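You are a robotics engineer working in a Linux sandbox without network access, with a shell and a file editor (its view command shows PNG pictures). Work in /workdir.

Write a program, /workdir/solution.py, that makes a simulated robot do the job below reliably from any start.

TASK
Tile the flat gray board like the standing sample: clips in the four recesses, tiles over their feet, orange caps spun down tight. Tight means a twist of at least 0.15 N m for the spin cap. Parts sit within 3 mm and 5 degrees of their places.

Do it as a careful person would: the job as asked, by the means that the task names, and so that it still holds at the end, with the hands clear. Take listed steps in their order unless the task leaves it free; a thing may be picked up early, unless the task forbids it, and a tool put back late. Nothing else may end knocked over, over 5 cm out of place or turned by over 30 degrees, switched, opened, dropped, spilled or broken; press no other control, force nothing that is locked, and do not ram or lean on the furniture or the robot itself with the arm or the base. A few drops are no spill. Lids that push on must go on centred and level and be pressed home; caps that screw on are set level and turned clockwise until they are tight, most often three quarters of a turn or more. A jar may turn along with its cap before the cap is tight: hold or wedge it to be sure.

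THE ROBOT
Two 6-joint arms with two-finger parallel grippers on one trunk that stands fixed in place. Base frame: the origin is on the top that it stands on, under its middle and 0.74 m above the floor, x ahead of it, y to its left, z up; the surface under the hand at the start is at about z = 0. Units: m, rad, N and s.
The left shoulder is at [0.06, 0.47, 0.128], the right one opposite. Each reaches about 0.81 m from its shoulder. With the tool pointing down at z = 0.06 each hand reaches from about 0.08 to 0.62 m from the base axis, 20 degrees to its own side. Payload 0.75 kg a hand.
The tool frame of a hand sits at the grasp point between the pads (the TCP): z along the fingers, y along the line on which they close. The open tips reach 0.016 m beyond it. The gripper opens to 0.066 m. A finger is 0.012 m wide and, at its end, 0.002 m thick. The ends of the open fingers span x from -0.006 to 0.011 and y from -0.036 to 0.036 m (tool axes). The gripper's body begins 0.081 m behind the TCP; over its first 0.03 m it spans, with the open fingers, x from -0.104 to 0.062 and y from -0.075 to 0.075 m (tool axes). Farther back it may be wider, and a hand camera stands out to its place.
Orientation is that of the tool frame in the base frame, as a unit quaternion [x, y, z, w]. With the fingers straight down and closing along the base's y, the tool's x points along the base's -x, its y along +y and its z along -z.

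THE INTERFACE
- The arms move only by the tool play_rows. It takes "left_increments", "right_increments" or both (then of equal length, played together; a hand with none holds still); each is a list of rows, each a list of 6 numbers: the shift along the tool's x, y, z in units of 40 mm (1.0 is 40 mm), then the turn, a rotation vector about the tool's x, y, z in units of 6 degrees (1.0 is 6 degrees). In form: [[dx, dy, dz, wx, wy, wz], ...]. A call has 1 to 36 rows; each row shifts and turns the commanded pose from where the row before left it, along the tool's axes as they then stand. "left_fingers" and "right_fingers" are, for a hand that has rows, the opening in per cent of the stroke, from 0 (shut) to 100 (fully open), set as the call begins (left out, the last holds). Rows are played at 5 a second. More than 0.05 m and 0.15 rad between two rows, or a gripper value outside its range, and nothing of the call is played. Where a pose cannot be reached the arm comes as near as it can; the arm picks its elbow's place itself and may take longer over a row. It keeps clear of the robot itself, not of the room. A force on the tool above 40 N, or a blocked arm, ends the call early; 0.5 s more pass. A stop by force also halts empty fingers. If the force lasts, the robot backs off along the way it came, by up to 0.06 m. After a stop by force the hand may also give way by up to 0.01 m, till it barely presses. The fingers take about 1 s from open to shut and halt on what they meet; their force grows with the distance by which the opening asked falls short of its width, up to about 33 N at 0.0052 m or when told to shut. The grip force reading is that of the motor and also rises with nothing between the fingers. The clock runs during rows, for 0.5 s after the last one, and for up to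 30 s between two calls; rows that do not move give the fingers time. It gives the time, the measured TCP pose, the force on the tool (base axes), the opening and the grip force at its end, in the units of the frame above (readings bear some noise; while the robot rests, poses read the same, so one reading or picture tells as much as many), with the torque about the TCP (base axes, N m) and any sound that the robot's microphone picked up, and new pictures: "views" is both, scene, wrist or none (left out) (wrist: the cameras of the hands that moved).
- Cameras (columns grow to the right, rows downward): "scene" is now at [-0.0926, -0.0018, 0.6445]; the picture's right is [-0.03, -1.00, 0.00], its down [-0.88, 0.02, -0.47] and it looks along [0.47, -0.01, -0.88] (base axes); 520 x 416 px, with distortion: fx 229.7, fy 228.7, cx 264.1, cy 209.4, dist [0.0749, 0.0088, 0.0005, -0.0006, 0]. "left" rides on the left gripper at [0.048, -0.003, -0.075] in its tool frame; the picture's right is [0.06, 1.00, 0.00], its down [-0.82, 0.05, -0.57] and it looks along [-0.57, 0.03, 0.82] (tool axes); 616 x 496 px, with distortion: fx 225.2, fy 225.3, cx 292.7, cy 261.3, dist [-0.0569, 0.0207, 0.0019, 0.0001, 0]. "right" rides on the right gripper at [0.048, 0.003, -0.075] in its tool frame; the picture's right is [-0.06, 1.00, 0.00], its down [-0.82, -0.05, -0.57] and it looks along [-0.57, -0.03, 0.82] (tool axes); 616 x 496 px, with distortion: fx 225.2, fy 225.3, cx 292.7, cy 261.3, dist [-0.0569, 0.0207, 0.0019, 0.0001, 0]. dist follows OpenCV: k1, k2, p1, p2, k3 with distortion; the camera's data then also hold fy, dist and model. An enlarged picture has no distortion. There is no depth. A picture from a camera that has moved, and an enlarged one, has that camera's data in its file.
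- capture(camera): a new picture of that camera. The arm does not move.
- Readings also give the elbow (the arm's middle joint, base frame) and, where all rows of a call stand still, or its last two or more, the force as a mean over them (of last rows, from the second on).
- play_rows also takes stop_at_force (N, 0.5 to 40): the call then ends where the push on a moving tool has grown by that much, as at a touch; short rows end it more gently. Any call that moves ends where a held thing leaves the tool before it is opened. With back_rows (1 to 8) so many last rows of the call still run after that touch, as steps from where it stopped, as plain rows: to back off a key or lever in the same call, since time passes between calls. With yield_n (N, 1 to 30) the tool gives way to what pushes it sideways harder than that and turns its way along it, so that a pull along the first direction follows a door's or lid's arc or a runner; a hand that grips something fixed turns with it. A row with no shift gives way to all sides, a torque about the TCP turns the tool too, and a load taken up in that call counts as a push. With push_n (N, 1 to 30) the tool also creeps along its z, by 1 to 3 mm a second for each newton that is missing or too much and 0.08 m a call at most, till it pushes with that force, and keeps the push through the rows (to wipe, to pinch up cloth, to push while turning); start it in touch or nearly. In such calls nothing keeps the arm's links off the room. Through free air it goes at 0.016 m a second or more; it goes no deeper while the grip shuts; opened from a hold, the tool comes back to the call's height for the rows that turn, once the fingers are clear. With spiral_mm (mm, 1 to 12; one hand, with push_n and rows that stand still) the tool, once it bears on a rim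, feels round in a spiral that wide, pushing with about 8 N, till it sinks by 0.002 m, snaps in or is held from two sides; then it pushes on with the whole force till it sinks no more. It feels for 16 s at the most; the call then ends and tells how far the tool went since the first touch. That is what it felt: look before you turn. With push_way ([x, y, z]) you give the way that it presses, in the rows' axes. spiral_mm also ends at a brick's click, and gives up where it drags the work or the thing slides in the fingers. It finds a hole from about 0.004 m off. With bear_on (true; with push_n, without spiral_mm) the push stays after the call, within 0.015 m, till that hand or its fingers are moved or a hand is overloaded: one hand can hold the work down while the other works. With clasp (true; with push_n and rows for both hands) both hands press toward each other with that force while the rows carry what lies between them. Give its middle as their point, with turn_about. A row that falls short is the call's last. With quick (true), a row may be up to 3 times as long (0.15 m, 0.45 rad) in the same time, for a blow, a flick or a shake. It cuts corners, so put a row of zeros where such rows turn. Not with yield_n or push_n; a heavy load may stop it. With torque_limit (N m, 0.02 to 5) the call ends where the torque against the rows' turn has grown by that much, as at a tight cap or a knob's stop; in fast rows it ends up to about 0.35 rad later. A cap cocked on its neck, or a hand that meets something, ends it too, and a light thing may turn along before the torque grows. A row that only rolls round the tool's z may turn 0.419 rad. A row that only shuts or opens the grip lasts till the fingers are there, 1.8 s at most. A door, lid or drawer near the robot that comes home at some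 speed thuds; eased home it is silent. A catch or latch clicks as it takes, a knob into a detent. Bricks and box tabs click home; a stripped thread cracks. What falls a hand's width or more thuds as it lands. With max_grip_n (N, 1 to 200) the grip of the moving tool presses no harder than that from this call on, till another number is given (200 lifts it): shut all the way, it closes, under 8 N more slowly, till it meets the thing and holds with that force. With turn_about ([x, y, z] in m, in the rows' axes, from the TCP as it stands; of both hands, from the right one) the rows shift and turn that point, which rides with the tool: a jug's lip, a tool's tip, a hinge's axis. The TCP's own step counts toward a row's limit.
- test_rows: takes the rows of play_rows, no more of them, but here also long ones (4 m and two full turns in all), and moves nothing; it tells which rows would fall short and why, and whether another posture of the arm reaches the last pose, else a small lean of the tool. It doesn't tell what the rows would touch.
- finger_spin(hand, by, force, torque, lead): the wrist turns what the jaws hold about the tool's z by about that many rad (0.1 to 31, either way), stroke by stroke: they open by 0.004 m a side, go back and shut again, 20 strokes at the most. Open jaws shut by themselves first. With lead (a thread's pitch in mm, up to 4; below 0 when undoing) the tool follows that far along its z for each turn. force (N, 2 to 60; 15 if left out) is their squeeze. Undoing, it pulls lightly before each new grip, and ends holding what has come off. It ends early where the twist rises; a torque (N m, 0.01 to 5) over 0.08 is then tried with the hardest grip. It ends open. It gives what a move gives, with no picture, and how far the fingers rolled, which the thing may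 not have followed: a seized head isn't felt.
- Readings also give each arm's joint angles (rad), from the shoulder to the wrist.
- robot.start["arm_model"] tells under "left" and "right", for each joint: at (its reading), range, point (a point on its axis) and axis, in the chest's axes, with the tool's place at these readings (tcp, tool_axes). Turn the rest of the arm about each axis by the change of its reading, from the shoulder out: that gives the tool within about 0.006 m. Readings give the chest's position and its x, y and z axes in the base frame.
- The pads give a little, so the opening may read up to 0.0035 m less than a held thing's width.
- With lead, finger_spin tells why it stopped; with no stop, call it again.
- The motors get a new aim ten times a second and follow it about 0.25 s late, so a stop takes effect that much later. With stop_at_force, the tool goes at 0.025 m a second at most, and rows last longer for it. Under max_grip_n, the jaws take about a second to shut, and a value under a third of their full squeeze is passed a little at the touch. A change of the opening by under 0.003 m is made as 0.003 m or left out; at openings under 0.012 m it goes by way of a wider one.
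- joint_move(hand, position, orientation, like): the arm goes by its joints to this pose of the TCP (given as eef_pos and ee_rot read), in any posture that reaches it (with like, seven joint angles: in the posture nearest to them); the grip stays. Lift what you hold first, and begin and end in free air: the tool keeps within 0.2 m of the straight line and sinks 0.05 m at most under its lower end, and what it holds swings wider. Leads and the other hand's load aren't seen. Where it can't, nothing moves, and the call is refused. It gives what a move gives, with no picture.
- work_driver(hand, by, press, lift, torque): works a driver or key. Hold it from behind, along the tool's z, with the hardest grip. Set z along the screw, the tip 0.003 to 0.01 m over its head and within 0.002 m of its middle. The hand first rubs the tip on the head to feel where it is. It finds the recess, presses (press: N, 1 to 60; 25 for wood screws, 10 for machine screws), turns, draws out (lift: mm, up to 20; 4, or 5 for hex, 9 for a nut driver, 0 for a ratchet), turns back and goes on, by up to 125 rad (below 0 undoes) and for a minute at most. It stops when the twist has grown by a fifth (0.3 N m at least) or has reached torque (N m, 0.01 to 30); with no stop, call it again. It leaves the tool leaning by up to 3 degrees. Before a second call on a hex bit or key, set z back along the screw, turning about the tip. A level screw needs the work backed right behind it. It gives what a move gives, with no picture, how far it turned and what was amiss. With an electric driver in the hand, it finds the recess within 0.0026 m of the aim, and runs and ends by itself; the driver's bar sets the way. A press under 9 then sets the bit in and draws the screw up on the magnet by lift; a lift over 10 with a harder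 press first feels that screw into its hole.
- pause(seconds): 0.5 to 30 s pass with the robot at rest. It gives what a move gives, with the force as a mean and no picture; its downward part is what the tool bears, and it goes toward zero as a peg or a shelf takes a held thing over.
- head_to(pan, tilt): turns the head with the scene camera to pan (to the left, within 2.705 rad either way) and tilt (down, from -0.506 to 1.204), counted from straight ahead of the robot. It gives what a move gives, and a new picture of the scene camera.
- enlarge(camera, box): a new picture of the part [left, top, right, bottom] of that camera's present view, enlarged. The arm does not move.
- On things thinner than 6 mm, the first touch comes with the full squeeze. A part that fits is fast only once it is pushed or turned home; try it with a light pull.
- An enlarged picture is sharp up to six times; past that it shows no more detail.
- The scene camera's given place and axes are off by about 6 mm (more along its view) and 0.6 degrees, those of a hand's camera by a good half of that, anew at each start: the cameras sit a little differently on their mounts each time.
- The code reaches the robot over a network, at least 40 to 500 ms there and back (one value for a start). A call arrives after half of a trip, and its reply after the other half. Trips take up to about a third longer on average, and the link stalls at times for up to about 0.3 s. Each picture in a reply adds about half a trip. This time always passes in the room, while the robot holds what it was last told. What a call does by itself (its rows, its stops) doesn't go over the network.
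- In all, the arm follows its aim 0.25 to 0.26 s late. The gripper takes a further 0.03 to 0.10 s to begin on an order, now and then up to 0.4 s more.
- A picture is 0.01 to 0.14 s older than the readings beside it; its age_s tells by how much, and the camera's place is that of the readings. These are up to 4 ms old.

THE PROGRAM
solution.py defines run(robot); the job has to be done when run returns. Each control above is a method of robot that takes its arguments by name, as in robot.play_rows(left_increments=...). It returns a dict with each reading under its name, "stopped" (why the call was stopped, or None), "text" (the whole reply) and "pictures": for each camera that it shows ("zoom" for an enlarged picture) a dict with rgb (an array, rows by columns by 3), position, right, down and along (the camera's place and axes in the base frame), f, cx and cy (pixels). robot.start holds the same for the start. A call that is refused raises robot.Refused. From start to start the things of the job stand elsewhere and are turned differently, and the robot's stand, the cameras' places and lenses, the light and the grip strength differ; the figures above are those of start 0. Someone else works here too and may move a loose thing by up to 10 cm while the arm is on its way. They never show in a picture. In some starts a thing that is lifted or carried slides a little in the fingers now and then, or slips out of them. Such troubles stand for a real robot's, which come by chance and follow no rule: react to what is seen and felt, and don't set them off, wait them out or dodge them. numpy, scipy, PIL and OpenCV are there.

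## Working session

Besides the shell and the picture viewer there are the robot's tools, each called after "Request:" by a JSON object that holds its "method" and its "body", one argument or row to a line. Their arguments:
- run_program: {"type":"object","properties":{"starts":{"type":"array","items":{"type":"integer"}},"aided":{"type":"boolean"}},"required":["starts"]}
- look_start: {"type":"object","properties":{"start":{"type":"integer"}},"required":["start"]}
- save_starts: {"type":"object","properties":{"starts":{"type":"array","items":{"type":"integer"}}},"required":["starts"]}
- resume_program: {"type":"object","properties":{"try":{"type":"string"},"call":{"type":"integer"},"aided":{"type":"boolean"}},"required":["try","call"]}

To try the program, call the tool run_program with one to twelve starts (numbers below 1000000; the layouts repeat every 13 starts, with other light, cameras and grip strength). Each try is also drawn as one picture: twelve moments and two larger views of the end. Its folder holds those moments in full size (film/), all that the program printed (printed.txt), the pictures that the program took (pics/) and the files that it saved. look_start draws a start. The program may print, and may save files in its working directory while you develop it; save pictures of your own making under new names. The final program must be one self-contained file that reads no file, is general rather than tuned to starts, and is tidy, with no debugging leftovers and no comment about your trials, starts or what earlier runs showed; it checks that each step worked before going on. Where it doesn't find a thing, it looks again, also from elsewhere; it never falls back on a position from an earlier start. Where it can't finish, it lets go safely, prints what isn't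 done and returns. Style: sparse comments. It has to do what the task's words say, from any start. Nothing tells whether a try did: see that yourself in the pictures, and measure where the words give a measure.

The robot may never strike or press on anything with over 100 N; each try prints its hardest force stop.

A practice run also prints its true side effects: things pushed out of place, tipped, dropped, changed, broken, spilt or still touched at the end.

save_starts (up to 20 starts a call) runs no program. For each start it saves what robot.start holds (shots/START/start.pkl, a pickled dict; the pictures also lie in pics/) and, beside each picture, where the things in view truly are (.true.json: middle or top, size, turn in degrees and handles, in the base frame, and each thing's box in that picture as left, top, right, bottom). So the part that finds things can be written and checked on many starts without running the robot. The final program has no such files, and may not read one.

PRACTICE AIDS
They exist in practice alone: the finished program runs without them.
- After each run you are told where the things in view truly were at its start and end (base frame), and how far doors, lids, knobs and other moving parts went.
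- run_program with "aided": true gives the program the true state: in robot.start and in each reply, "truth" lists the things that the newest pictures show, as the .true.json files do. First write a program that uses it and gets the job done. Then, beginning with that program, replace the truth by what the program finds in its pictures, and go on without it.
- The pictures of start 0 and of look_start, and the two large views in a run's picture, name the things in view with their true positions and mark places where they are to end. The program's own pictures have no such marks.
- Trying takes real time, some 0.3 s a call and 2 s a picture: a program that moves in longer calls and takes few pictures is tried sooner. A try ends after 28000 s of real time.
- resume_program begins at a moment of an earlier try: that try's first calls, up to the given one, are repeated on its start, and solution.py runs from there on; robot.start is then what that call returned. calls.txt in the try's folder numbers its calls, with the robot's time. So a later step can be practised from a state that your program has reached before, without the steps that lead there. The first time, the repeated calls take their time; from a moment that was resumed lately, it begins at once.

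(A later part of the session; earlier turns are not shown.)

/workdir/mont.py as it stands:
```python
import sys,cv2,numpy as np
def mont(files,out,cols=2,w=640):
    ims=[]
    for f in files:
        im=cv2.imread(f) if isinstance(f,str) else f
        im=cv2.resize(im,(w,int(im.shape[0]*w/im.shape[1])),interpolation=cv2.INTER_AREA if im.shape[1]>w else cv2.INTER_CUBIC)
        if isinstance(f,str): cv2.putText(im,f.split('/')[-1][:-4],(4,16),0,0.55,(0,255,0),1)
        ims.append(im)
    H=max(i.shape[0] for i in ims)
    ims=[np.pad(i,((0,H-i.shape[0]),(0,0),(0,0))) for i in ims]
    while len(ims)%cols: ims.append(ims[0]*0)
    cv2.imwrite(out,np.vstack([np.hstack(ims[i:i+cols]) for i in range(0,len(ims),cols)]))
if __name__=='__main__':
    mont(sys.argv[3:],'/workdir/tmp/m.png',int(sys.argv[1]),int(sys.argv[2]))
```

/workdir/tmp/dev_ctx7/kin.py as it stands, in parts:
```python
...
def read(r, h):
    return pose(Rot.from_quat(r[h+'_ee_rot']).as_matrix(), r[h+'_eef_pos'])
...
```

Request:
{"method": "run_program", "body": {
  "starts": [174,175,176,177,178,179,180,181,182,183,184,185]
}}

```text
start 174: the program ran to its end; ended at 1069 s after 668 calls; force stops 0; side effects: none; picture: runs/055_start174/film.png
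truly, at the start (base frame, m): red half tile middle [0.337, -0.486, 0.005], turned 1.0 degrees; yellow half tile middle [0.16, -0.263, 0.005], turned -17.0 degrees; white long tile middle [0.108, 0.257, 0.005], turned -17.0 degrees; white long tile middle [0.528, 0.323, 0.005], turned -35.0 degrees; leveling clip middle [0.191, 0.109, 0.022], turned -177.0 degrees; leveling clip middle [0.399, -0.147, 0.022], turned -174.0 degrees; leveling clip middle [0.122, -0.058, 0.022], turned -81.0 degrees; leveling clip middle [0.331, -0.578, 0.022], turned -35.0 degrees; spin cap middle [0.356, -0.263, 0.013], turned 161.0 degrees; spin cap middle [0.531, -0.475, 0.013], turned -27.0 degrees; spin cap middle [0.513, -0.276, 0.013], turned -14.0 degrees; spin cap middle [0.555, -0.385, 0.013], turned -126.0 degrees; green half tile middle [0.205, -0.365, 0.005], turned 0.0 degrees; grey long tile middle [0.275, 0.26, 0.005], turned -90.0 degrees
truly, at the end (base frame, m): red half tile middle [0.27, 0.011, 0.021], turned -91.0 degrees; yellow half tile middle [0.269, -0.109, 0.021], turned 91.0 degrees; white long tile middle [0.207, -0.049, 0.021], turned -91.0 degrees; white long tile middle [0.332, -0.05, 0.021], turned -91.0 degrees; leveling clip middle [0.238, -0.121, 0.035], turned -90.0 degrees; leveling clip middle [0.3, -0.121, 0.035], turned 88.0 degrees; leveling clip middle [0.301, 0.02, 0.035], turned -92.0 degrees; leveling clip middle [0.24, 0.019, 0.035], turned 89.0 degrees; spin cap middle [0.238, -0.121, 0.039], turned 175.0 degrees; spin cap middle [0.301, 0.02, 0.039], turned 78.0 degrees; spin cap middle [0.24, 0.019, 0.039], turned 88.0 degrees; spin cap middle [0.3, -0.121, 0.039], turned -71.0 degrees; green half tile middle [0.205, -0.365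, 0.005], turned 0.0 degrees; grey long tile middle [0.275, 0.26, 0.005], turned -90.0 degrees
The caps bore twists of 0.31, 0.29, 0.30, 0.30 N m.

start 175: the program ran to its end; ended at 1064 s after 699 calls; force stops 0; side effects: none; picture: runs/055_start175/film.png
truly, at the start (base frame, m): red half tile middle [0.25, -0.489, 0.005], turned 64.0 degrees; yellow half tile middle [0.188, -0.184, 0.005], turned 127.0 degrees; white long tile middle [0.134, 0.216, 0.005], turned -82.0 degrees; white long tile middle [0.502, 0.281, 0.005], turned 135.0 degrees; leveling clip middle [0.456, -0.036, 0.022], turned -157.0 degrees; leveling clip middle [0.525, -0.497, 0.022], turned 124.0 degrees; leveling clip middle [0.321, -0.216, 0.022], turned -25.0 degrees; leveling clip middle [0.496, -0.365, 0.022], turned -87.0 degrees; spin cap middle [0.136, 0.04, 0.013], turned 72.0 degrees; spin cap middle [0.062, -0.304, 0.013], turned 63.0 degrees; spin cap middle [0.458, -0.102, 0.013], turned -56.0 degrees; spin cap middle [0.618, -0.271, 0.013], turned 148.0 degrees; green half tile middle [0.255, -0.315, 0.005], turned 0.0 degrees; grey long tile middle [0.325, 0.31, 0.005], turned -90.0 degrees
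truly, at the end (base frame, m): red half tile middle [0.321, 0.061, 0.021], turned -90.0 degrees; yellow half tile middle [0.32, -0.061, 0.021], turned -91.0 degrees; white long tile middle [0.382, 0.0, 0.021], turned -91.0 degrees; white long tile middle [0.258, 0.001, 0.021], turned 90.0 degrees; leveling clip middle [0.289, -0.07, 0.035], turned 87.0 degrees; leveling clip middle [0.351, 0.07, 0.035], turned -93.0 degrees; leveling clip middle [0.29, 0.07, 0.035], turned 86.0 degrees; leveling clip middle [0.35, -0.071, 0.035], turned -90.0 degrees; spin cap middle [0.351, 0.07, 0.039], turned 84.0 degrees; spin cap middle [0.29, 0.07, 0.039], turned -96.0 degrees; spin cap middle [0.289, -0.07, 0.039], turned 159.0 degrees; spin cap middle [0.35, -0.071, 0.039], turned -160.0 degrees; grey long tile middle [0.325, 0.31, 0.005], turned -90.0 degrees; green half tile middle [0.255, -0.315, 0.005], turned 0.0 degrees
The caps bore twists of 0.29, 0.31, 0.29, 0.29 N m.

start 176: the program ran to its end; ended at 993 s after 618 calls; force stops 0; side effects: none; picture: runs/055_start176/film.png
truly, at the start (base frame, m): red half tile middle [0.28, -0.43, 0.005], turned -162.0 degrees; yellow half tile middle [0.271, -0.208, 0.005], turned 59.0 degrees; white long tile middle [0.049, 0.227, 0.005], turned -47.0 degrees; white long tile middle [0.506, 0.225, 0.005], turned 7.0 degrees; leveling clip middle [0.457, 0.031, 0.022], turned -59.0 degrees; leveling clip middle [0.493, -0.442, 0.022], turned 169.0 degrees; leveling clip middle [0.54, -0.353, 0.022], turned -164.0 degrees; leveling clip middle [0.465, -0.141, 0.022], turned 35.0 degrees; spin cap middle [0.456, 0.11, 0.013], turned -51.0 degrees; spin cap middle [0.131, -0.059, 0.013],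 turned -137.0 degrees; spin cap middle [0.66, -0.375, 0.013], turned -176.0 degrees; spin cap middle [0.474, -0.268, 0.013], turned 95.0 degrees; green half tile middle [0.255, -0.315, 0.005], turned 0.0 degrees; grey long tile middle [0.325, 0.31, 0.005], turned -90.0 degrees
truly, at the end (base frame, m): red half tile middle [0.32, 0.061, 0.021], turned 89.0 degrees; yellow half tile middle [0.32, -0.061, 0.021], turned 89.0 degrees; white long tile middle [0.381, -0.001, 0.021], turned -91.0 degrees; white long tile middle [0.258, 0.001, 0.021], turned 90.0 degrees; leveling clip middle [0.351, 0.07, 0.035], turned -93.0 degrees; leveling clip middle [0.35, -0.071, 0.035], turned -90.0 degrees; leveling clip middle [0.288, 0.071, 0.035], turned -91.0 degrees; leveling clip middle [0.289, -0.07, 0.035], turned 87.0 degrees; spin cap middle [0.288, 0.071, 0.039], turned 59.0 degrees; spin cap middle [0.351, 0.07, 0.039], turned -129.0 degrees; spin cap middle [0.35, -0.071, 0.039], turned -143.0 degrees; spin cap middle [0.289, -0.07, 0.039], turned 119.0 degrees; green half tile middle [0.255, -0.315, 0.005], turned 0.0 degrees; grey long tile middle [0.325, 0.31, 0.005], turned -90.0 degrees
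The caps bore twists of 0.29, 0.29, 0.30, 0.30 N m.

start 177: the program ran to its end; ended at 1321 s after 797 calls; force stops 0; side effects: none; picture: runs/055_start177/film.png
truly, at the start (base frame, m): red half tile middle [0.412, -0.433, 0.005], turned 163.0 degrees; yellow half tile middle [0.137, -0.089, 0.005], turned 31.0 degrees; white long tile middle [0.225, 0.411, 0.005], turned 93.0 degrees; white long tile middle [0.49, 0.394, 0.005], turned -32.0 degrees; leveling clip middle [0.496, -0.208, 0.022], turned 130.0 degrees; leveling clip middle [0.376, -0.269, 0.022], turned 55.0 degrees; leveling clip middle [0.555, -0.304, 0.022], turned -20.0 degrees; leveling clip middle [0.268, -0.292, 0.022], turned -171.0 degrees; spin cap middle [0.436, -0.146, 0.013], turned 150.0 degrees; spin cap middle [0.459, 0.019, 0.013], turned -1.0 degrees; spin cap middle [0.255, -0.075, 0.013], turned 124.0 degrees; spin cap middle [0.528, -0.112, 0.013], turned -137.0 degrees; green half tile middle [0.255, -0.215, 0.005], turned 0.0 degrees; grey long tile middle [0.325, 0.41, 0.005], turned -90.0 degrees
truly, at the end (base frame, m): red half tile middle [0.321, 0.162, 0.021], turned -90.0 degrees; yellow half tile middle [0.32, 0.039, 0.021], turned 89.0 degrees; white long tile middle [0.258, 0.101, 0.021], turned 90.0 degrees; white long tile middle [0.383, 0.1, 0.021], turned -91.0 degrees; leveling clip middle [0.351, 0.17, 0.035], turned -91.0 degrees; leveling clip middle [0.288, 0.171, 0.035], turned -92.0 degrees; leveling clip middle [0.289, 0.03, 0.035], turned 88.0 degrees; leveling clip middle [0.351, 0.03, 0.035], turned -93.0 degrees; spin cap middle [0.289, 0.03, 0.039], turned -159.0 degrees; spin cap middle [0.288, 0.171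, 0.039], turned 125.0 degrees; spin cap middle [0.351, 0.17, 0.039], turned 132.0 degrees; spin cap middle [0.351, 0.03, 0.039], turned -171.0 degrees; grey long tile middle [0.325, 0.41, 0.005], turned -90.0 degrees; green half tile middle [0.255, -0.215, 0.005], turned 0.0 degrees
Setback: a clip part is no longer in its place.
Setback: stopped in row 7 (left hand): the held thing left the tool; the commanded pose is now the measured one.
The caps bore twists of 0.29, 0.30, 0.31, 0.31 N m.

start 178: the program ran to its end; ended at 1136 s after 687 calls; force stops 0; side effects: none; picture: runs/055_start178/film.png
truly, at the start (base frame, m): red half tile middle [0.285, -0.409, 0.005], turned 178.0 degrees; yellow half tile middle [0.195, -0.218, 0.005], turned -21.0 degrees; white long tile middle [0.129, 0.287, 0.005], turned 13.0 degrees; white long tile middle [0.443, 0.361, 0.005], turned -69.0 degrees; leveling clip middle [0.183, -0.085, 0.022], turned -45.0 degrees; leveling clip middle [0.427, -0.554, 0.022], turned 167.0 degrees; leveling clip middle [0.523, -0.419, 0.022], turned 124.0 degrees; leveling clip middle [0.451, -0.335, 0.022], turned -116.0 degrees; spin cap middle [0.454, 0.071, 0.013], turned -120.0 degrees; spin cap middle [0.355, -0.192, 0.013], turned 72.0 degrees; spin cap middle [0.451, -0.185, 0.013], turned 147.0 degrees; spin cap middle [0.453, -0.272, 0.013], turned 71.0 degrees; green half tile middle [0.255, -0.315, 0.005], turned 0.0 degrees; grey long tile middle [0.325, 0.31, 0.005], turned -90.0 degrees
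truly, at the end (base frame, m): red half tile middle [0.32, 0.059, 0.021], turned 89.0 degrees; yellow half tile middle [0.319, -0.06, 0.021], turned 89.0 degrees; white long tile middle [0.257, 0.001, 0.021], turned -90.0 degrees; white long tile middle [0.383, 0.0, 0.021], turned -91.0 degrees; leveling clip middle [0.351, 0.071, 0.035], turned -90.0 degrees; leveling clip middle [0.29, 0.07, 0.035], turned -93.0 degrees; leveling clip middle [0.288, -0.071, 0.035], turned -90.0 degrees; leveling clip middle [0.35, -0.07, 0.035], turned -93.0 degrees; spin cap middle [0.351, 0.071, 0.039], turned -22.0 degrees; spin cap middle [0.29, 0.07, 0.039], turned -68.0 degrees; spin cap middle [0.35, -0.07, 0.039], turned 167.0 degrees; spin cap middle [0.288, -0.071, 0.039], turned 82.0 degrees; grey long tile middle [0.325, 0.31, 0.005], turned -90.0 degrees; green half tile middle [0.255, -0.315, 0.005], turned 0.0 degrees
The caps bore twists of 0.30, 0.30, 0.32, 0.30 N m.

start 179: the program ran to its end; ended at 1277 s after 749 calls; force stops 0; side effects: none; picture: runs/055_start179/film.png
truly, at the start (base frame, m): red half tile middle [0.254, -0.539, 0.005], turned 152.0 degrees; yellow half tile middle [0.156, -0.249, 0.005], turned -42.0 degrees; white long tile middle [0.151, 0.18, 0.005], turned -179.0 degrees; white long tile middle [0.511, 0.231, 0.005], turned -176.0 degrees; leveling clip middle [0.465, -0.056, 0.022], turned -141.0 degrees; leveling clip middle [0.52, -0.422, 0.022], turned -23.0 degrees; leveling clip middle [0.378, -0.509, 0.022], turned 113.0 degrees; leveling clip middle [0.372, -0.44, 0.022], turned 164.0 degrees; spin cap middle [0.443, -0.347, 0.013], turned 0.0 degrees; spin cap middle [0.513, -0.619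, 0.013], turned 49.0 degrees; spin cap middle [0.416, -0.263, 0.013], turned -141.0 degrees; spin cap middle [0.522, -0.327, 0.013], turned 174.0 degrees; green half tile middle [0.255, -0.415, 0.005], turned 0.0 degrees; grey long tile middle [0.325, 0.21, 0.005], turned -90.0 degrees
truly, at the end (base frame, m): red half tile middle [0.319, -0.039, 0.021], turned 90.0 degrees; yellow half tile middle [0.32, -0.16, 0.021], turned -91.0 degrees; white long tile middle [0.258, -0.099, 0.021], turned 90.0 degrees; white long tile middle [0.381, -0.1, 0.021], turned 90.0 degrees; leveling clip middle [0.289, -0.17, 0.035], turned -93.0 degrees; leveling clip middle [0.289, -0.03, 0.035], turned 86.0 degrees; leveling clip middle [0.351, -0.17, 0.035], turned -92.0 degrees; leveling clip middle [0.351, -0.03, 0.035], turned -93.0 degrees; spin cap middle [0.351, -0.03, 0.039], turned 23.0 degrees; spin cap middle [0.289, -0.17, 0.039], turned 107.0 degrees; spin cap middle [0.351, -0.17, 0.039], turned 157.0 degrees; spin cap middle [0.289, -0.03, 0.039], turned -101.0 degrees; green half tile middle [0.255, -0.415, 0.005], turned 0.0 degrees; grey long tile middle [0.325, 0.21, 0.005], turned -90.0 degrees
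Setback: a white tile has crept out under its caps.
The caps bore twists of 0.30, 0.31, 0.31, 0.31 N m.

start 180: the program ran to its end; ended at 1204 s after 660 calls; force stops 0; side effects: none; picture: runs/055_start180/film.png
truly, at the start (base frame, m): red half tile middle [0.174, -0.62, 0.005], turned 171.0 degrees; yellow half tile middle [0.326, -0.278, 0.005], turned 3.0 degrees; white long tile middle [0.13, 0.2, 0.005], turned -32.0 degrees; white long tile middle [0.465, 0.225, 0.005], turned -106.0 degrees; leveling clip middle [0.54, -0.452, 0.022], turned -129.0 degrees; leveling clip middle [0.408, -0.593, 0.022], turned 38.0 degrees; leveling clip middle [0.078, -0.308, 0.022], turned 114.0 degrees; leveling clip middle [0.055, -0.244, 0.022], turned 77.0 degrees; spin cap middle [0.461, -0.208, 0.013], turned 175.0 degrees; spin cap middle [0.432, -0.508, 0.013], turned 49.0 degrees; spin cap middle [0.499, -0.339, 0.013], turned 138.0 degrees; spin cap middle [0.361, -0.522, 0.013], turned 147.0 degrees; grey long tile middle [0.325, 0.21, 0.005], turned -90.0 degrees; green half tile middle [0.255, -0.415, 0.005], turned 0.0 degrees
truly, at the end (base frame, m): red half tile middle [0.32, -0.038, 0.021], turned 90.0 degrees; yellow half tile middle [0.32, -0.161, 0.021], turned 88.0 degrees; white long tile middle [0.258, -0.099, 0.021], turned -90.0 degrees; white long tile middle [0.382, -0.1, 0.021], turned -90.0 degrees; leveling clip middle [0.289, -0.03, 0.035], turned -93.0 degrees; leveling clip middle [0.35, -0.17, 0.035], turned 87.0 degrees; leveling clip middle [0.288, -0.17, 0.035], turned 89.0 degrees; leveling clip middle [0.35, -0.031, 0.035], turned 90.0 degrees; spin cap middle [0.289, -0.03, 0.039],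 turned 26.0 degrees; spin cap middle [0.35, -0.031, 0.039], turned 110.0 degrees; spin cap middle [0.35, -0.17, 0.039], turned 162.0 degrees; spin cap middle [0.288, -0.17, 0.039], turned -160.0 degrees; green half tile middle [0.255, -0.415, 0.005], turned 0.0 degrees; grey long tile middle [0.325, 0.21, 0.005], turned -90.0 degrees
The caps bore twists of 0.29, 0.30, 0.33, 0.36 N m.

start 181: the program ran to its end; ended at 1190 s after 723 calls; force stops 0; side effects: none; picture: runs/055_start181/film.png
truly, at the start (base frame, m): red half tile middle [0.274, -0.429, 0.005], turned -179.0 degrees; yellow half tile middle [0.234, -0.219, 0.005], turned -7.0 degrees; white long tile middle [0.086, 0.243, 0.005], turned 119.0 degrees; white long tile middle [0.534, 0.35, 0.005], turned 158.0 degrees; leveling clip middle [0.18, -0.068, 0.022], turned -139.0 degrees; leveling clip middle [0.397, -0.179, 0.022], turned 136.0 degrees; leveling clip middle [0.346, -0.243, 0.022], turned 3.0 degrees; leveling clip middle [0.561, -0.264, 0.022], turned 160.0 degrees; spin cap middle [0.401, -0.412, 0.013], turned 122.0 degrees; spin cap middle [0.46, -0.118, 0.013], turned -19.0 degrees; spin cap middle [0.474, -0.178, 0.013], turned 99.0 degrees; spin cap middle [0.556, -0.358, 0.013], turned -110.0 degrees; green half tile middle [0.255, -0.315, 0.005], turned 0.0 degrees; grey long tile middle [0.325, 0.31, 0.005], turned -90.0 degrees
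truly, at the end (base frame, m): red half tile middle [0.32, 0.06, 0.021], turned 89.0 degrees; yellow half tile middle [0.319, -0.061, 0.021], turned 90.0 degrees; white long tile middle [0.257, 0.0, 0.021], turned 89.0 degrees; white long tile middle [0.382, 0.0, 0.021], turned 90.0 degrees; leveling clip middle [0.351, 0.07, 0.035], turned -93.0 degrees; leveling clip middle [0.289, -0.071, 0.035], turned -90.0 degrees; leveling clip middle [0.29, 0.07, 0.035], turned 87.0 degrees; leveling clip middle [0.351, -0.07, 0.035], turned -93.0 degrees; spin cap middle [0.351, 0.07, 0.039], turned -37.0 degrees; spin cap middle [0.29, 0.07, 0.039], turned 57.0 degrees; spin cap middle [0.351, -0.07, 0.039], turned -157.0 degrees; spin cap middle [0.289, -0.071, 0.039], turned -67.0 degrees; grey long tile middle [0.325, 0.31, 0.005], turned -90.0 degrees; green half tile middle [0.255, -0.315, 0.005], turned 0.0 degrees
Setback: stopped in row 6 (right hand): the held thing left the tool; the commanded pose is now the measured one.
Setback: stopped in row 6 (right hand): the held thing left the tool; the commanded pose is now the measured one.
Setback: a white part is no longer in its place.
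The caps bore twists of 0.29, 0.29, 0.29, 0.30 N m.

start 182: the program ran to its end; ended at 1148 s after 700 calls; force stops 0; side effects: none; picture: runs/055_start182/film.png
truly, at the start (base frame, m): red half tile middle [0.305, -0.379, 0.005], turned 169.0 degrees; yellow half tile middle [0.165, -0.045, 0.005], turned -63.0 degrees; white long tile middle [0.081, 0.187, 0.005], turned 62.0 degrees; white long tile middle [0.49, 0.388, 0.005], turned 90.0 degrees; leveling clip middle [0.465, -0.206, 0.022], turned -134.0 degrees; leveling clip middle [0.479, -0.043, 0.022], turned 137.0 degrees; leveling clip middle [0.486, -0.263, 0.022], turned 108.0 degrees; leveling clip middle [0.416, -0.099, 0.022], turned -52.0 degrees; spin cap middle [0.363, -0.253, 0.013], turned 38.0 degrees; spin cap middle [0.479, 0.1, 0.013], turned -147.0 degrees; spin cap middle [0.493, -0.143, 0.013], turned 138.0 degrees; spin cap middle [0.51, -0.335, 0.013], turned -76.0 degrees; green half tile middle [0.255, -0.215, 0.005], turned 0.0 degrees; grey long tile middle [0.325, 0.41, 0.005], turned -90.0 degrees
truly, at the end (base frame, m): red half tile middle [0.32, 0.161, 0.021], turned 91.0 degrees; yellow half tile middle [0.32, 0.039, 0.021], turned -91.0 degrees; white long tile middle [0.382, 0.1, 0.021], turned 90.0 degrees; white long tile middle [0.258, 0.101, 0.021], turned 90.0 degrees; leveling clip middle [0.351, 0.03, 0.035], turned -93.0 degrees; leveling clip middle [0.351, 0.17, 0.035], turned 87.0 degrees; leveling clip middle [0.289, 0.03, 0.035], turned 88.0 degrees; leveling clip middle [0.289, 0.171, 0.035], turned -92.0 degrees; spin cap middle [0.289, 0.171, 0.039], turned 87.0 degrees; spin cap middle [0.351, 0.17, 0.039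], turned -54.0 degrees; spin cap middle [0.289, 0.03, 0.039], turned -143.0 degrees; spin cap middle [0.351, 0.03, 0.039], turned 114.0 degrees; grey long tile middle [0.325, 0.41, 0.005], turned -90.0 degrees; green half tile middle [0.255, -0.215, 0.005], turned 0.0 degrees
The caps bore twists of 0.31, 0.31, 0.30, 0.34 N m.

start 183: the program ran to its end; ended at 1073 s after 693 calls; force stops 0; side effects: none; picture: runs/055_start183/film.png
truly, at the start (base frame, m): red half tile middle [0.376, -0.382, 0.005], turned -105.0 degrees; yellow half tile middle [0.202, -0.225, 0.005], turned 10.0 degrees; white long tile middle [0.114, 0.221, 0.005], turned -115.0 degrees; white long tile middle [0.521, 0.301, 0.005], turned -118.0 degrees; leveling clip middle [0.373, -0.153, 0.022], turned -91.0 degrees; leveling clip middle [0.463, -0.083, 0.022], turned 103.0 degrees; leveling clip middle [0.317, -0.199, 0.022], turned 124.0 degrees; leveling clip middle [0.41, -0.199, 0.022], turned 118.0 degrees; spin cap middle [0.563, -0.229, 0.013], turned -165.0 degrees; spin cap middle [0.183, -0.034, 0.013], turned -14.0 degrees; spin cap middle [0.42, -0.262, 0.013], turned 47.0 degrees; spin cap middle [0.456, -0.481, 0.013], turned 101.0 degrees; green half tile middle [0.255, -0.315, 0.005], turned 0.0 degrees; grey long tile middle [0.325, 0.31, 0.005], turned -90.0 degrees
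truly, at the end (base frame, m): red half tile middle [0.32, 0.061, 0.021], turned 90.0 degrees; yellow half tile middle [0.32, -0.06, 0.021], turned 89.0 degrees; white long tile middle [0.382, -0.001, 0.021], turned -91.0 degrees; white long tile middle [0.258, 0.0, 0.021], turned -90.0 degrees; leveling clip middle [0.351, 0.07, 0.035], turned -93.0 degrees; leveling clip middle [0.289, -0.07, 0.035], turned -93.0 degrees; leveling clip middle [0.289, 0.07, 0.035], turned 86.0 degrees; leveling clip middle [0.35, -0.07, 0.035], turned 88.0 degrees; spin cap middle [0.289, 0.07, 0.039], turned 179.0 degrees; spin cap middle [0.351, 0.07, 0.039], turned -64.0 degrees; spin cap middle [0.289, -0.07, 0.039], turned 63.0 degrees; spin cap middle [0.35, -0.07, 0.039], turned 139.0 degrees; grey long tile middle [0.325, 0.31, 0.005], turned -90.0 degrees; green half tile middle [0.255, -0.315, 0.005], turned 0.0 degrees
Setback: stopped in row 12 (left hand): the held thing left the tool; the commanded pose is now the measured one.
The caps bore twists of 0.29, 0.31, 0.31, 0.30 N m.

start 184: the program ran to its end; ended at 1547 s after 835 calls; force stops 0; side effects: none; picture: runs/055_start184/film.png
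truly, at the start (base frame, m): red half tile middle [0.195, -0.383, 0.005], turned 105.0 degrees; yellow half tile middle [0.247, -0.134, 0.005], turned 1.0 degrees; white long tile middle [0.079, 0.264, 0.005], turned -5.0 degrees; white long tile middle [0.485, 0.396, 0.005], turned -84.0 degrees; leveling clip middle [0.183, 0.132, 0.022], turned -47.0 degrees; leveling clip middle [0.351, -0.07, 0.022], turned 120.0 degrees; leveling clip middle [0.352, -0.124, 0.022], turned 101.0 degrees; leveling clip middle [0.641, -0.268, 0.022], turned -7.0 degrees; spin cap middle [0.453, 0.045, 0.013], turned 152.0 degrees; spin cap middle [0.111, -0.111, 0.013], turned 0.0 degrees; spin cap middle [0.593, -0.133, 0.013], turned 104.0 degrees; spin cap middle [0.476, -0.276, 0.013], turned -14.0 degrees; green half tile middle [0.255, -0.215, 0.005], turned 0.0 degrees; grey long tile middle [0.325, 0.41, 0.005], turned -90.0 degrees
truly, at the end (base frame, m): red half tile middle [0.32, 0.161, 0.021], turned 90.0 degrees; yellow half tile middle [0.32, 0.039, 0.021], turned 90.0 degrees; white long tile middle [0.258, 0.101, 0.021], turned -90.0 degrees; white long tile middle [0.381, 0.099, 0.021], turned -90.0 degrees; leveling clip middle [0.351, 0.17, 0.035], turned -93.0 degrees; leveling clip middle [0.288, 0.17, 0.035], turned 88.0 degrees; leveling clip middle [0.351, 0.03, 0.035], turned 87.0 degrees; leveling clip middle [0.289, 0.029, 0.035], turned 89.0 degrees; spin cap middle [0.351, 0.03, 0.039], turned -35.0 degrees; spin cap middle [0.351, 0.17, 0.039], turned 13.0 degrees; spin cap middle [0.288, 0.17, 0.039], turned 38.0 degrees; spin cap middle [0.289, 0.029, 0.039], turned -27.0 degrees; grey long tile middle [0.325, 0.41, 0.005], turned -90.0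 degrees; green half tile middle [0.255, -0.215, 0.005], turned 0.0 degrees
Setback: stopped in row 12 (right hand): the held thing left the tool; the commanded pose is now the measured one.
Setback: a red part is no longer in its place.
Setback: stopped in row 6 (right hand): the held thing left the tool; the commanded pose is now the measured one.
Setback: stopped in row 5 (left hand): the held thing left the tool; the commanded pose is now the measured one.
The caps bore twists of 0.31, 0.29, 0.29, 0.30 N m.

start 185: the program ran to its end; ended at 1338 s after 756 calls; force stops 0; side effects: none; picture: runs/055_start185/film.png
truly, at the start (base frame, m): red half tile middle [0.459, -0.479, 0.005], turned 93.0 degrees; yellow half tile middle [0.299, -0.293, 0.005], turned -18.0 degrees; white long tile middle [0.168, 0.152, 0.005], turned 91.0 degrees; white long tile middle [0.494, 0.208, 0.005], turned -114.0 degrees; leveling clip middle [0.179, -0.266, 0.022], turned 40.0 degrees; leveling clip middle [0.074, -0.293, 0.022], turned -167.0 degrees; leveling clip middle [0.329, -0.489, 0.022], turned -118.0 degrees; leveling clip middle [0.426, -0.57, 0.022], turned -86.0 degrees; spin cap middle [0.476, 0.005, 0.013], turned -16.0 degrees; spin cap middle [0.468, -0.29, 0.013], turned -28.0 degrees; spin cap middle [0.467, -0.172, 0.013], turned -179.0 degrees; spin cap middle [0.298, -0.62, 0.013], turned -140.0 degrees; green half tile middle [0.255, -0.415, 0.005], turned 0.0 degrees; grey long tile middle [0.325, 0.21, 0.005], turned -90.0 degrees
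truly, at the end (base frame, m): red half tile middle [0.32, -0.039, 0.021], turned 89.0 degrees; yellow half tile middle [0.319, -0.161, 0.021], turned 90.0 degrees; white long tile middle [0.382, -0.101, 0.021], turned 90.0 degrees; white long tile middle [0.258, -0.099, 0.021], turned -91.0 degrees; leveling clip middle [0.351, -0.03, 0.035], turned 87.0 degrees; leveling clip middle [0.289, -0.17, 0.035], turned -92.0 degrees; leveling clip middle [0.289, -0.029, 0.035], turned -91.0 degrees; leveling clip middle [0.351, -0.17, 0.035], turned 88.0 degrees; spin cap middle [0.289, -0.029, 0.039], turned -76.0 degrees; spin cap middle [0.289, -0.17, 0.039], turned 71.0 degrees; spin cap middle [0.351, -0.17, 0.039], turned 47.0 degrees; spin cap middle [0.351, -0.03, 0.039], turned -65.0 degrees; green half tile middle [0.255, -0.415, 0.005], turned 0.0 degrees; grey long tile middle [0.325, 0.21, 0.005], turned -90.0 degrees
Setback: stopped in row 18 (left hand): the held thing left the tool; the commanded pose is now the measured one.
The caps bore twists of 0.33, 0.30, 0.31, 0.36 N m.
```

```bash
cd /workdir && ls runs/055_start174 runs/055_start174/film | head -40; cmp solution.py tmp/solution_run055.py && echo same; tail -5 runs/055_start184/calls.txt | cut -c1-200
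```

```text
runs/055_start174:
calls.txt
film
film.png
pics
printed.txt
solution.py

runs/055_start174/film:
00_0s.png
01_57s.png
02_95s.png
03_125s.png
04_183s.png
05_265s.png
06_365s.png
07_507s.png
08_697s.png
09_818s.png
10_961s.png
11_1069s.png
same
831 1541.1 s enlarge
832 1545.8 s play_rows
833 1546.1 s enlarge
834 1546.7 s enlarge
835 1547.2 s enlarge
```

View /workdir/runs/055_start184/film.png

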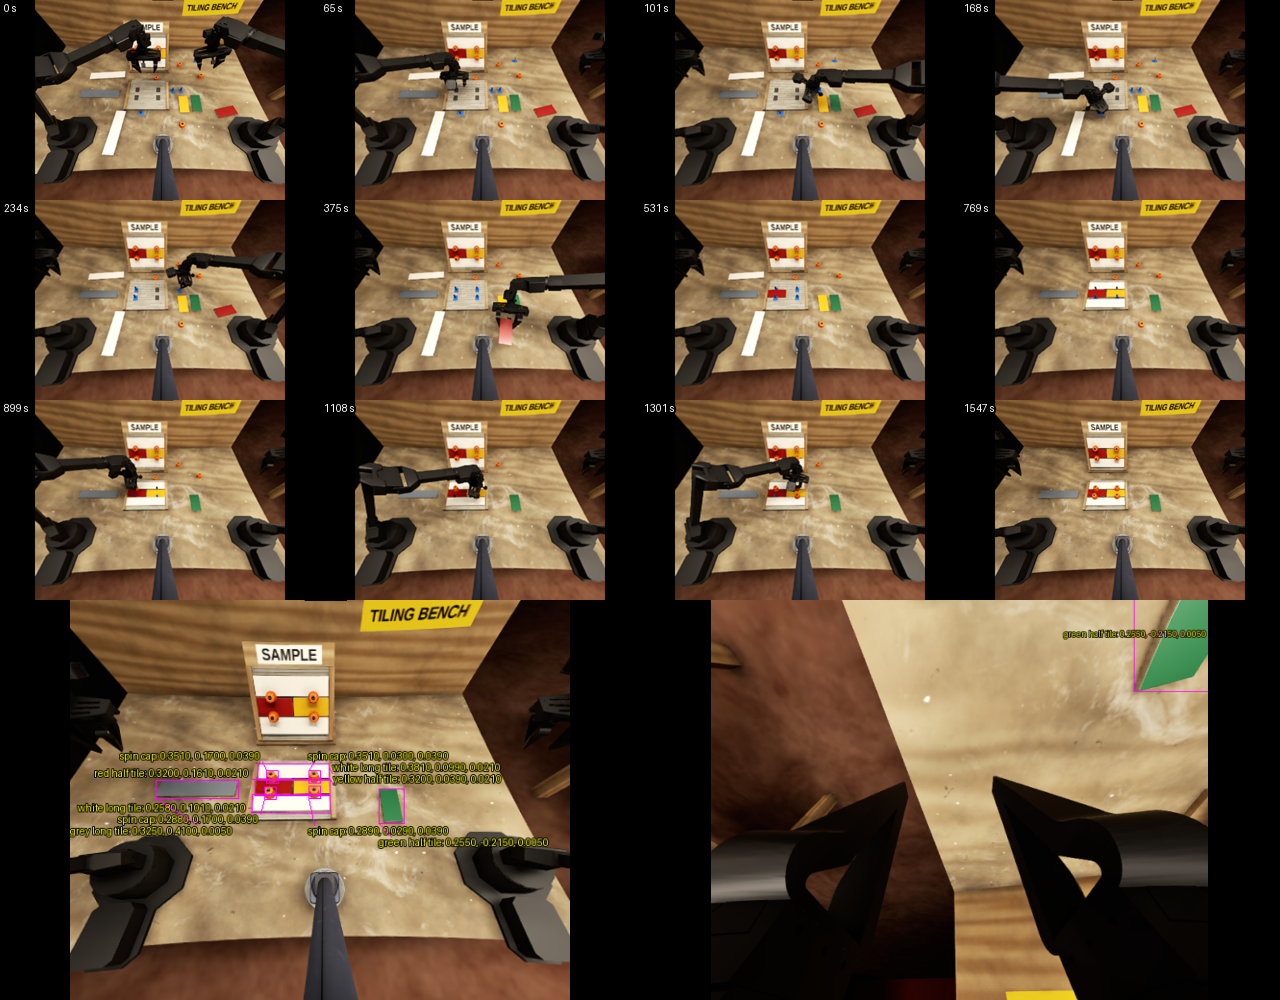

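```bash
cd /workdir && cat > tmp/end055.py <<'EOF'
import numpy as np
# true end positions as reported: red, yellow, whites, clips (x, y, yaw), caps (x, y)
D = {
174: ((.27,-.05), [(.27,.011,-91),(.269,-.109,91),(.207,-.049,-91),(.332,-.05,-91),(.238,-.121,-90),(.3,-.121,88),(.301,.02,-92),(.24,.019,89)]),
175: ((.32,0), [(.321,.061,-90),(.32,-.061,-91),(.382,0,-91),(.258,.001,90),(.289,-.07,87),(.351,.07,-93),(.29,.07,86),(.35,-.071,-90)]),
176: ((.32,0), [(.32,.061,89),(.32,-.061,89),(.381,-.001,-91),(.258,.001,90),(.351,.07,-93),(.35,-.071,-90),(.288,.071,-91),(.289,-.07,87)]),
177: ((.32,.1), [(.321,.162,-90),(.32,.039,89),(.258,.101,90),(.383,.1,-91),(.351,.17,-91),(.288,.171,-92),(.289,.03,88),(.351,.03,-93)]),
178: ((.32,0), [(.32,.059,89),(.319,-.06,89),(.257,.001,-90),(.383,0,-91),(.351,.071,-90),(.29,.07,-93),(.288,-.071,-90),(.35,-.07,-93)]),
179: ((.32,-.1), [(.319,-.039,90),(.32,-.16,-91),(.258,-.099,90),(.381,-.1,90),(.289,-.17,-93),(.289,-.03,86),(.351,-.17,-92),(.351,-.03,-93)]),
180: ((.32,-.1), [(.32,-.038,90),(.32,-.161,88),(.258,-.099,-90),(.382,-.1,-90),(.289,-.03,-93),(.35,-.17,87),(.288,-.17,89),(.35,-.031,90)]),
181: ((.32,0), [(.32,.06,89),(.319,-.061,90),(.257,0,89),(.382,0,90),(.351,.07,-93),(.289,-.071,-90),(.29,.07,87),(.351,-.07,-93)]),
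182: ((.32,.1), [(.32,.161,91),(.32,.039,-91),(.382,.1,90),(.258,.101,90),(.351,.03,-93),(.351,.17,87),(.289,.03,88),(.289,.171,-92)]),
183: ((.32,0), [(.32,.061,90),(.32,-.06,89),(.382,-.001,-91),(.258,0,-90),(.351,.07,-93),(.289,-.07,-93),(.289,.07,86),(.35,-.07,88)]),
184: ((.32,.1), [(.32,.161,90),(.32,.039,90),(.258,.101,-90),(.381,.099,-90),(.351,.17,-93),(.288,.17,88),(.351,.03,87),(.289,.029,89)]),
185: ((.32,-.1), [(.32,-.039,89),(.319,-.161,90),(.382,-.101,90),(.258,-.099,-91),(.351,-.03,87),(.289,-.17,-92),(.289,-.029,-91),(.351,-.17,88)]),
}
for s,(c,P) in D.items():
    P=np.array(P); r=(P[:,:2]-c)*1000
    goal=np.array([(0,61),(0,-61)]+[(62*np.sign(x),0) for x,_ in r[2:4]]+[(31*np.sign(x),70*np.sign(y)) for x,y in r[4:]])
    e=np.linalg.norm(r-goal,axis=1); a=abs(abs(P[:,2])-90)
    print(s,'tiles %.1f mm %.0f deg; clips %.1f mm %.0f deg; distinct places %d'%(e[:4].max(),a[:4].max(),e[4:].max(),a[4:].max(),len({tuple(g) for g in goal})))
EOF
python3 tmp/end055.py; for s in $(seq 174 185); do ls runs/055_start$s/pics/*zoom*.png | tail -1; done > tmp/last.txt; cat tmp/last.txt | head -3; python3 mont.py 4 380 $(cat tmp/last.txt)
```

```text
174 tiles 2.2 mm 1 deg; clips 1.4 mm 2 deg; distinct places 8
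175 tiles 1.0 mm 1 deg; clips 1.4 mm 4 deg; distinct places 8
176 tiles 1.4 mm 1 deg; clips 1.4 mm 3 deg; distinct places 8
177 tiles 1.4 mm 1 deg; clips 1.4 mm 3 deg; distinct places 8
178 tiles 2.0 mm 1 deg; clips 1.4 mm 3 deg; distinct places 8
179 tiles 1.0 mm 1 deg; clips 0.0 mm 4 deg; distinct places 8
180 tiles 1.0 mm 2 deg; clips 1.4 mm 3 deg; distinct places 8
181 tiles 1.0 mm 1 deg; clips 1.0 mm 3 deg; distinct places 8
182 tiles 1.0 mm 1 deg; clips 1.0 mm 3 deg; distinct places 8
183 tiles 1.0 mm 1 deg; clips 1.0 mm 4 deg; distinct places 8
184 tiles 1.4 mm 0 deg; clips 1.0 mm 3 deg; distinct places 8
185 tiles 1.0 mm 1 deg; clips 1.0 mm 3 deg; distinct places 8
runs/055_start174/pics/721_zoom.png
runs/055_start175/pics/751_zoom.png
runs/055_start176/pics/671_zoom.png
```

View /workdir/tmp/m.png

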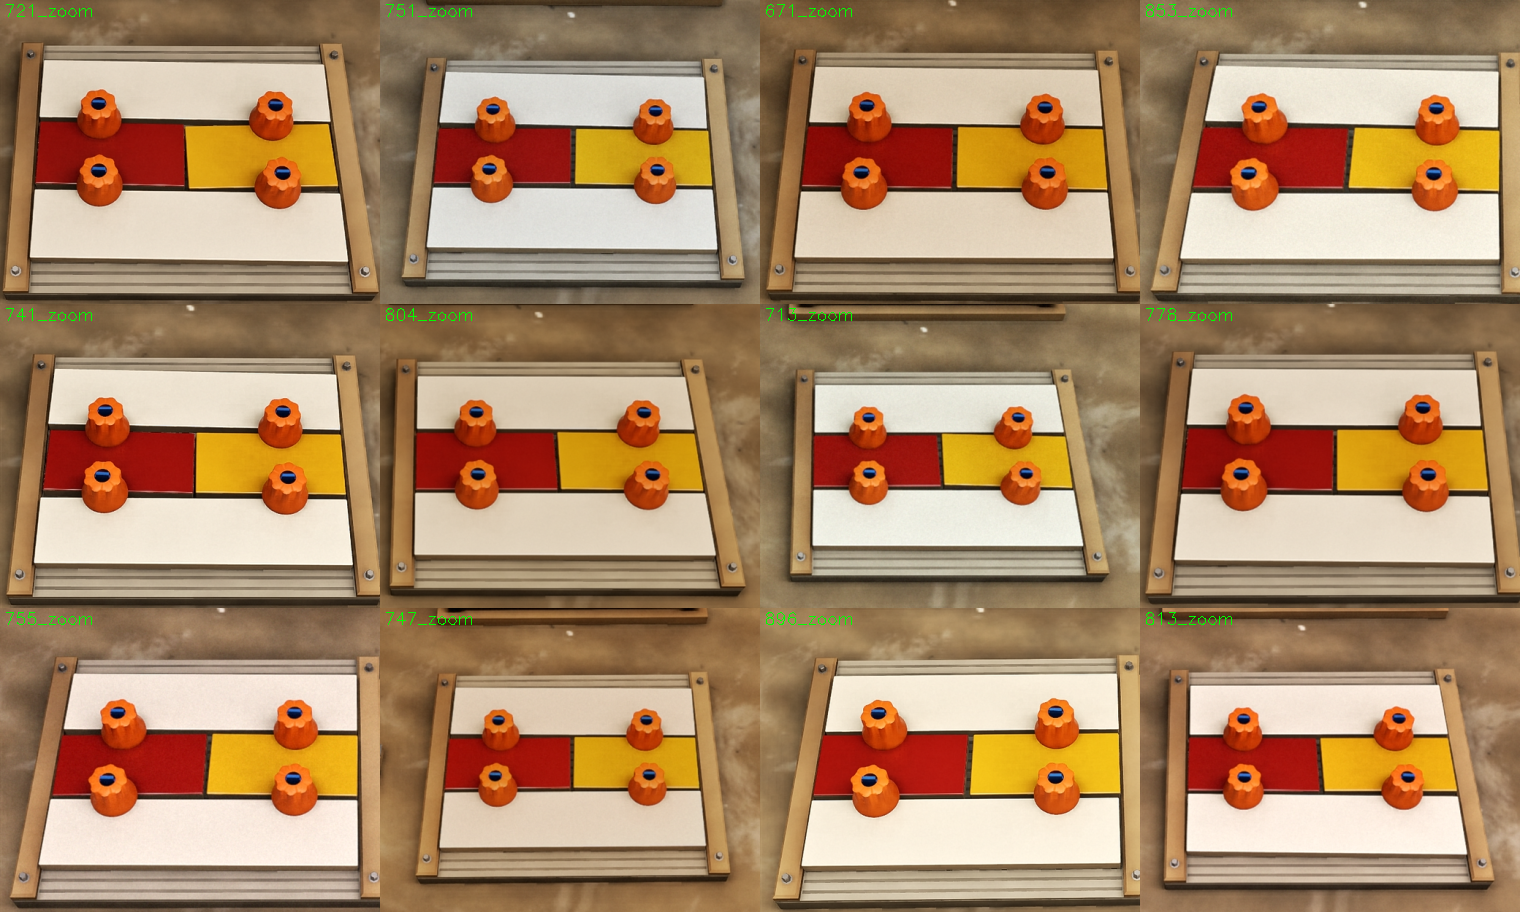

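```bash
cd /workdir && grep -n "#" solution.py; grep -niE "trial|start [0-9]|earlier run|debug|practice|aided|TODO" solution.py; python3 - <<'EOF'
import ast
t=ast.parse(open('/workdir/solution.py').read())
# locals that are assigned and never read
for f in ast.walk(t):
    if isinstance(f,ast.FunctionDef):
        st={n.id for n in ast.walk(f) if isinstance(n,ast.Name) and isinstance(n.ctx,ast.Store)}
        ld={n.id for n in ast.walk(f) if isinstance(n,ast.Name) and isinstance(n.ctx,ast.Load)}
        args={a.arg for a in f.args.args}
        u=(st|args)-ld-{'_','self'}
        if u: print(f.name,u)
EOF
sed -n 1,14p solution.py; tail -14 solution.py
```

```text
24:# ---------------------------------------------------------------- geometry
108:# ---------------------------------------------------------------- the parts
118:         'green': (135, 35, 0.3)}  # hue, its range either way, least saturation
159:# ---------------------------------------------------------------- pictures
247:# ---------------------------------------------------------------- fitting shapes to edges
428:# ---------------------------------------------------------------- searching the bench
574:# ---------------------------------------------------------------- keeping clear
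641:# ---------------------------------------------------------------- the arms
886:# ---------------------------------------------------------------- the workplace
1141:# ---------------------------------------------------------------- taking hold
1177:        holds, gaps = ((17, 4), (26, 4), (34, 4)), (30, 20)  # height on the part, depth of the fingertips past it
1287:        least = np.minimum(gaps_to(blocks, apply(up(part.T, -3 * MM), points)) / 3, 3 * MM)  # nil for what it rests on
1301:# ---------------------------------------------------------------- moving parts
1470:# ---------------------------------------------------------------- the job
1474:TIGHT, FIRM = 0.15, 0.29  # N m; the second leaves room for the wrist's own friction in the reading
1622:        self.sink(arm, up(place, 5 * MM))  # a cap that meets the thread while held jolts the clip and the tiles
rim_marks {'T'}
stem_marks {'T'}
"""Tiles the board like the sample: clips, then tiles, then caps.

Places are kept in the board's frame: origin on the bench under the board's middle,
x away from the robot, y to its left. Units are m and rad.
"""
import collections
import contextlib
import copy
import itertools

import cv2
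import numpy as np
from scipy.optimize import least_squares
from scipy.spatial.transform import Rotation
            print('Not done: the whole job.')
        for label, steps in (('Not done', self.left_to_do()), ('Seems out of place', self.faults)):
            for step in steps:
                print(f'{label}: the {step.kind} part at ({step.x / MM:.0f}, {step.y / MM:.0f}) mm from the middle of the board.')


def run(robot):
    job = Job(robot)
    try:
        trouble = job.work()
    except Exception as error:
        trouble = f'something unforeseen went wrong ({error!r})'
        job.let_go()
    job.finish(trouble)
```

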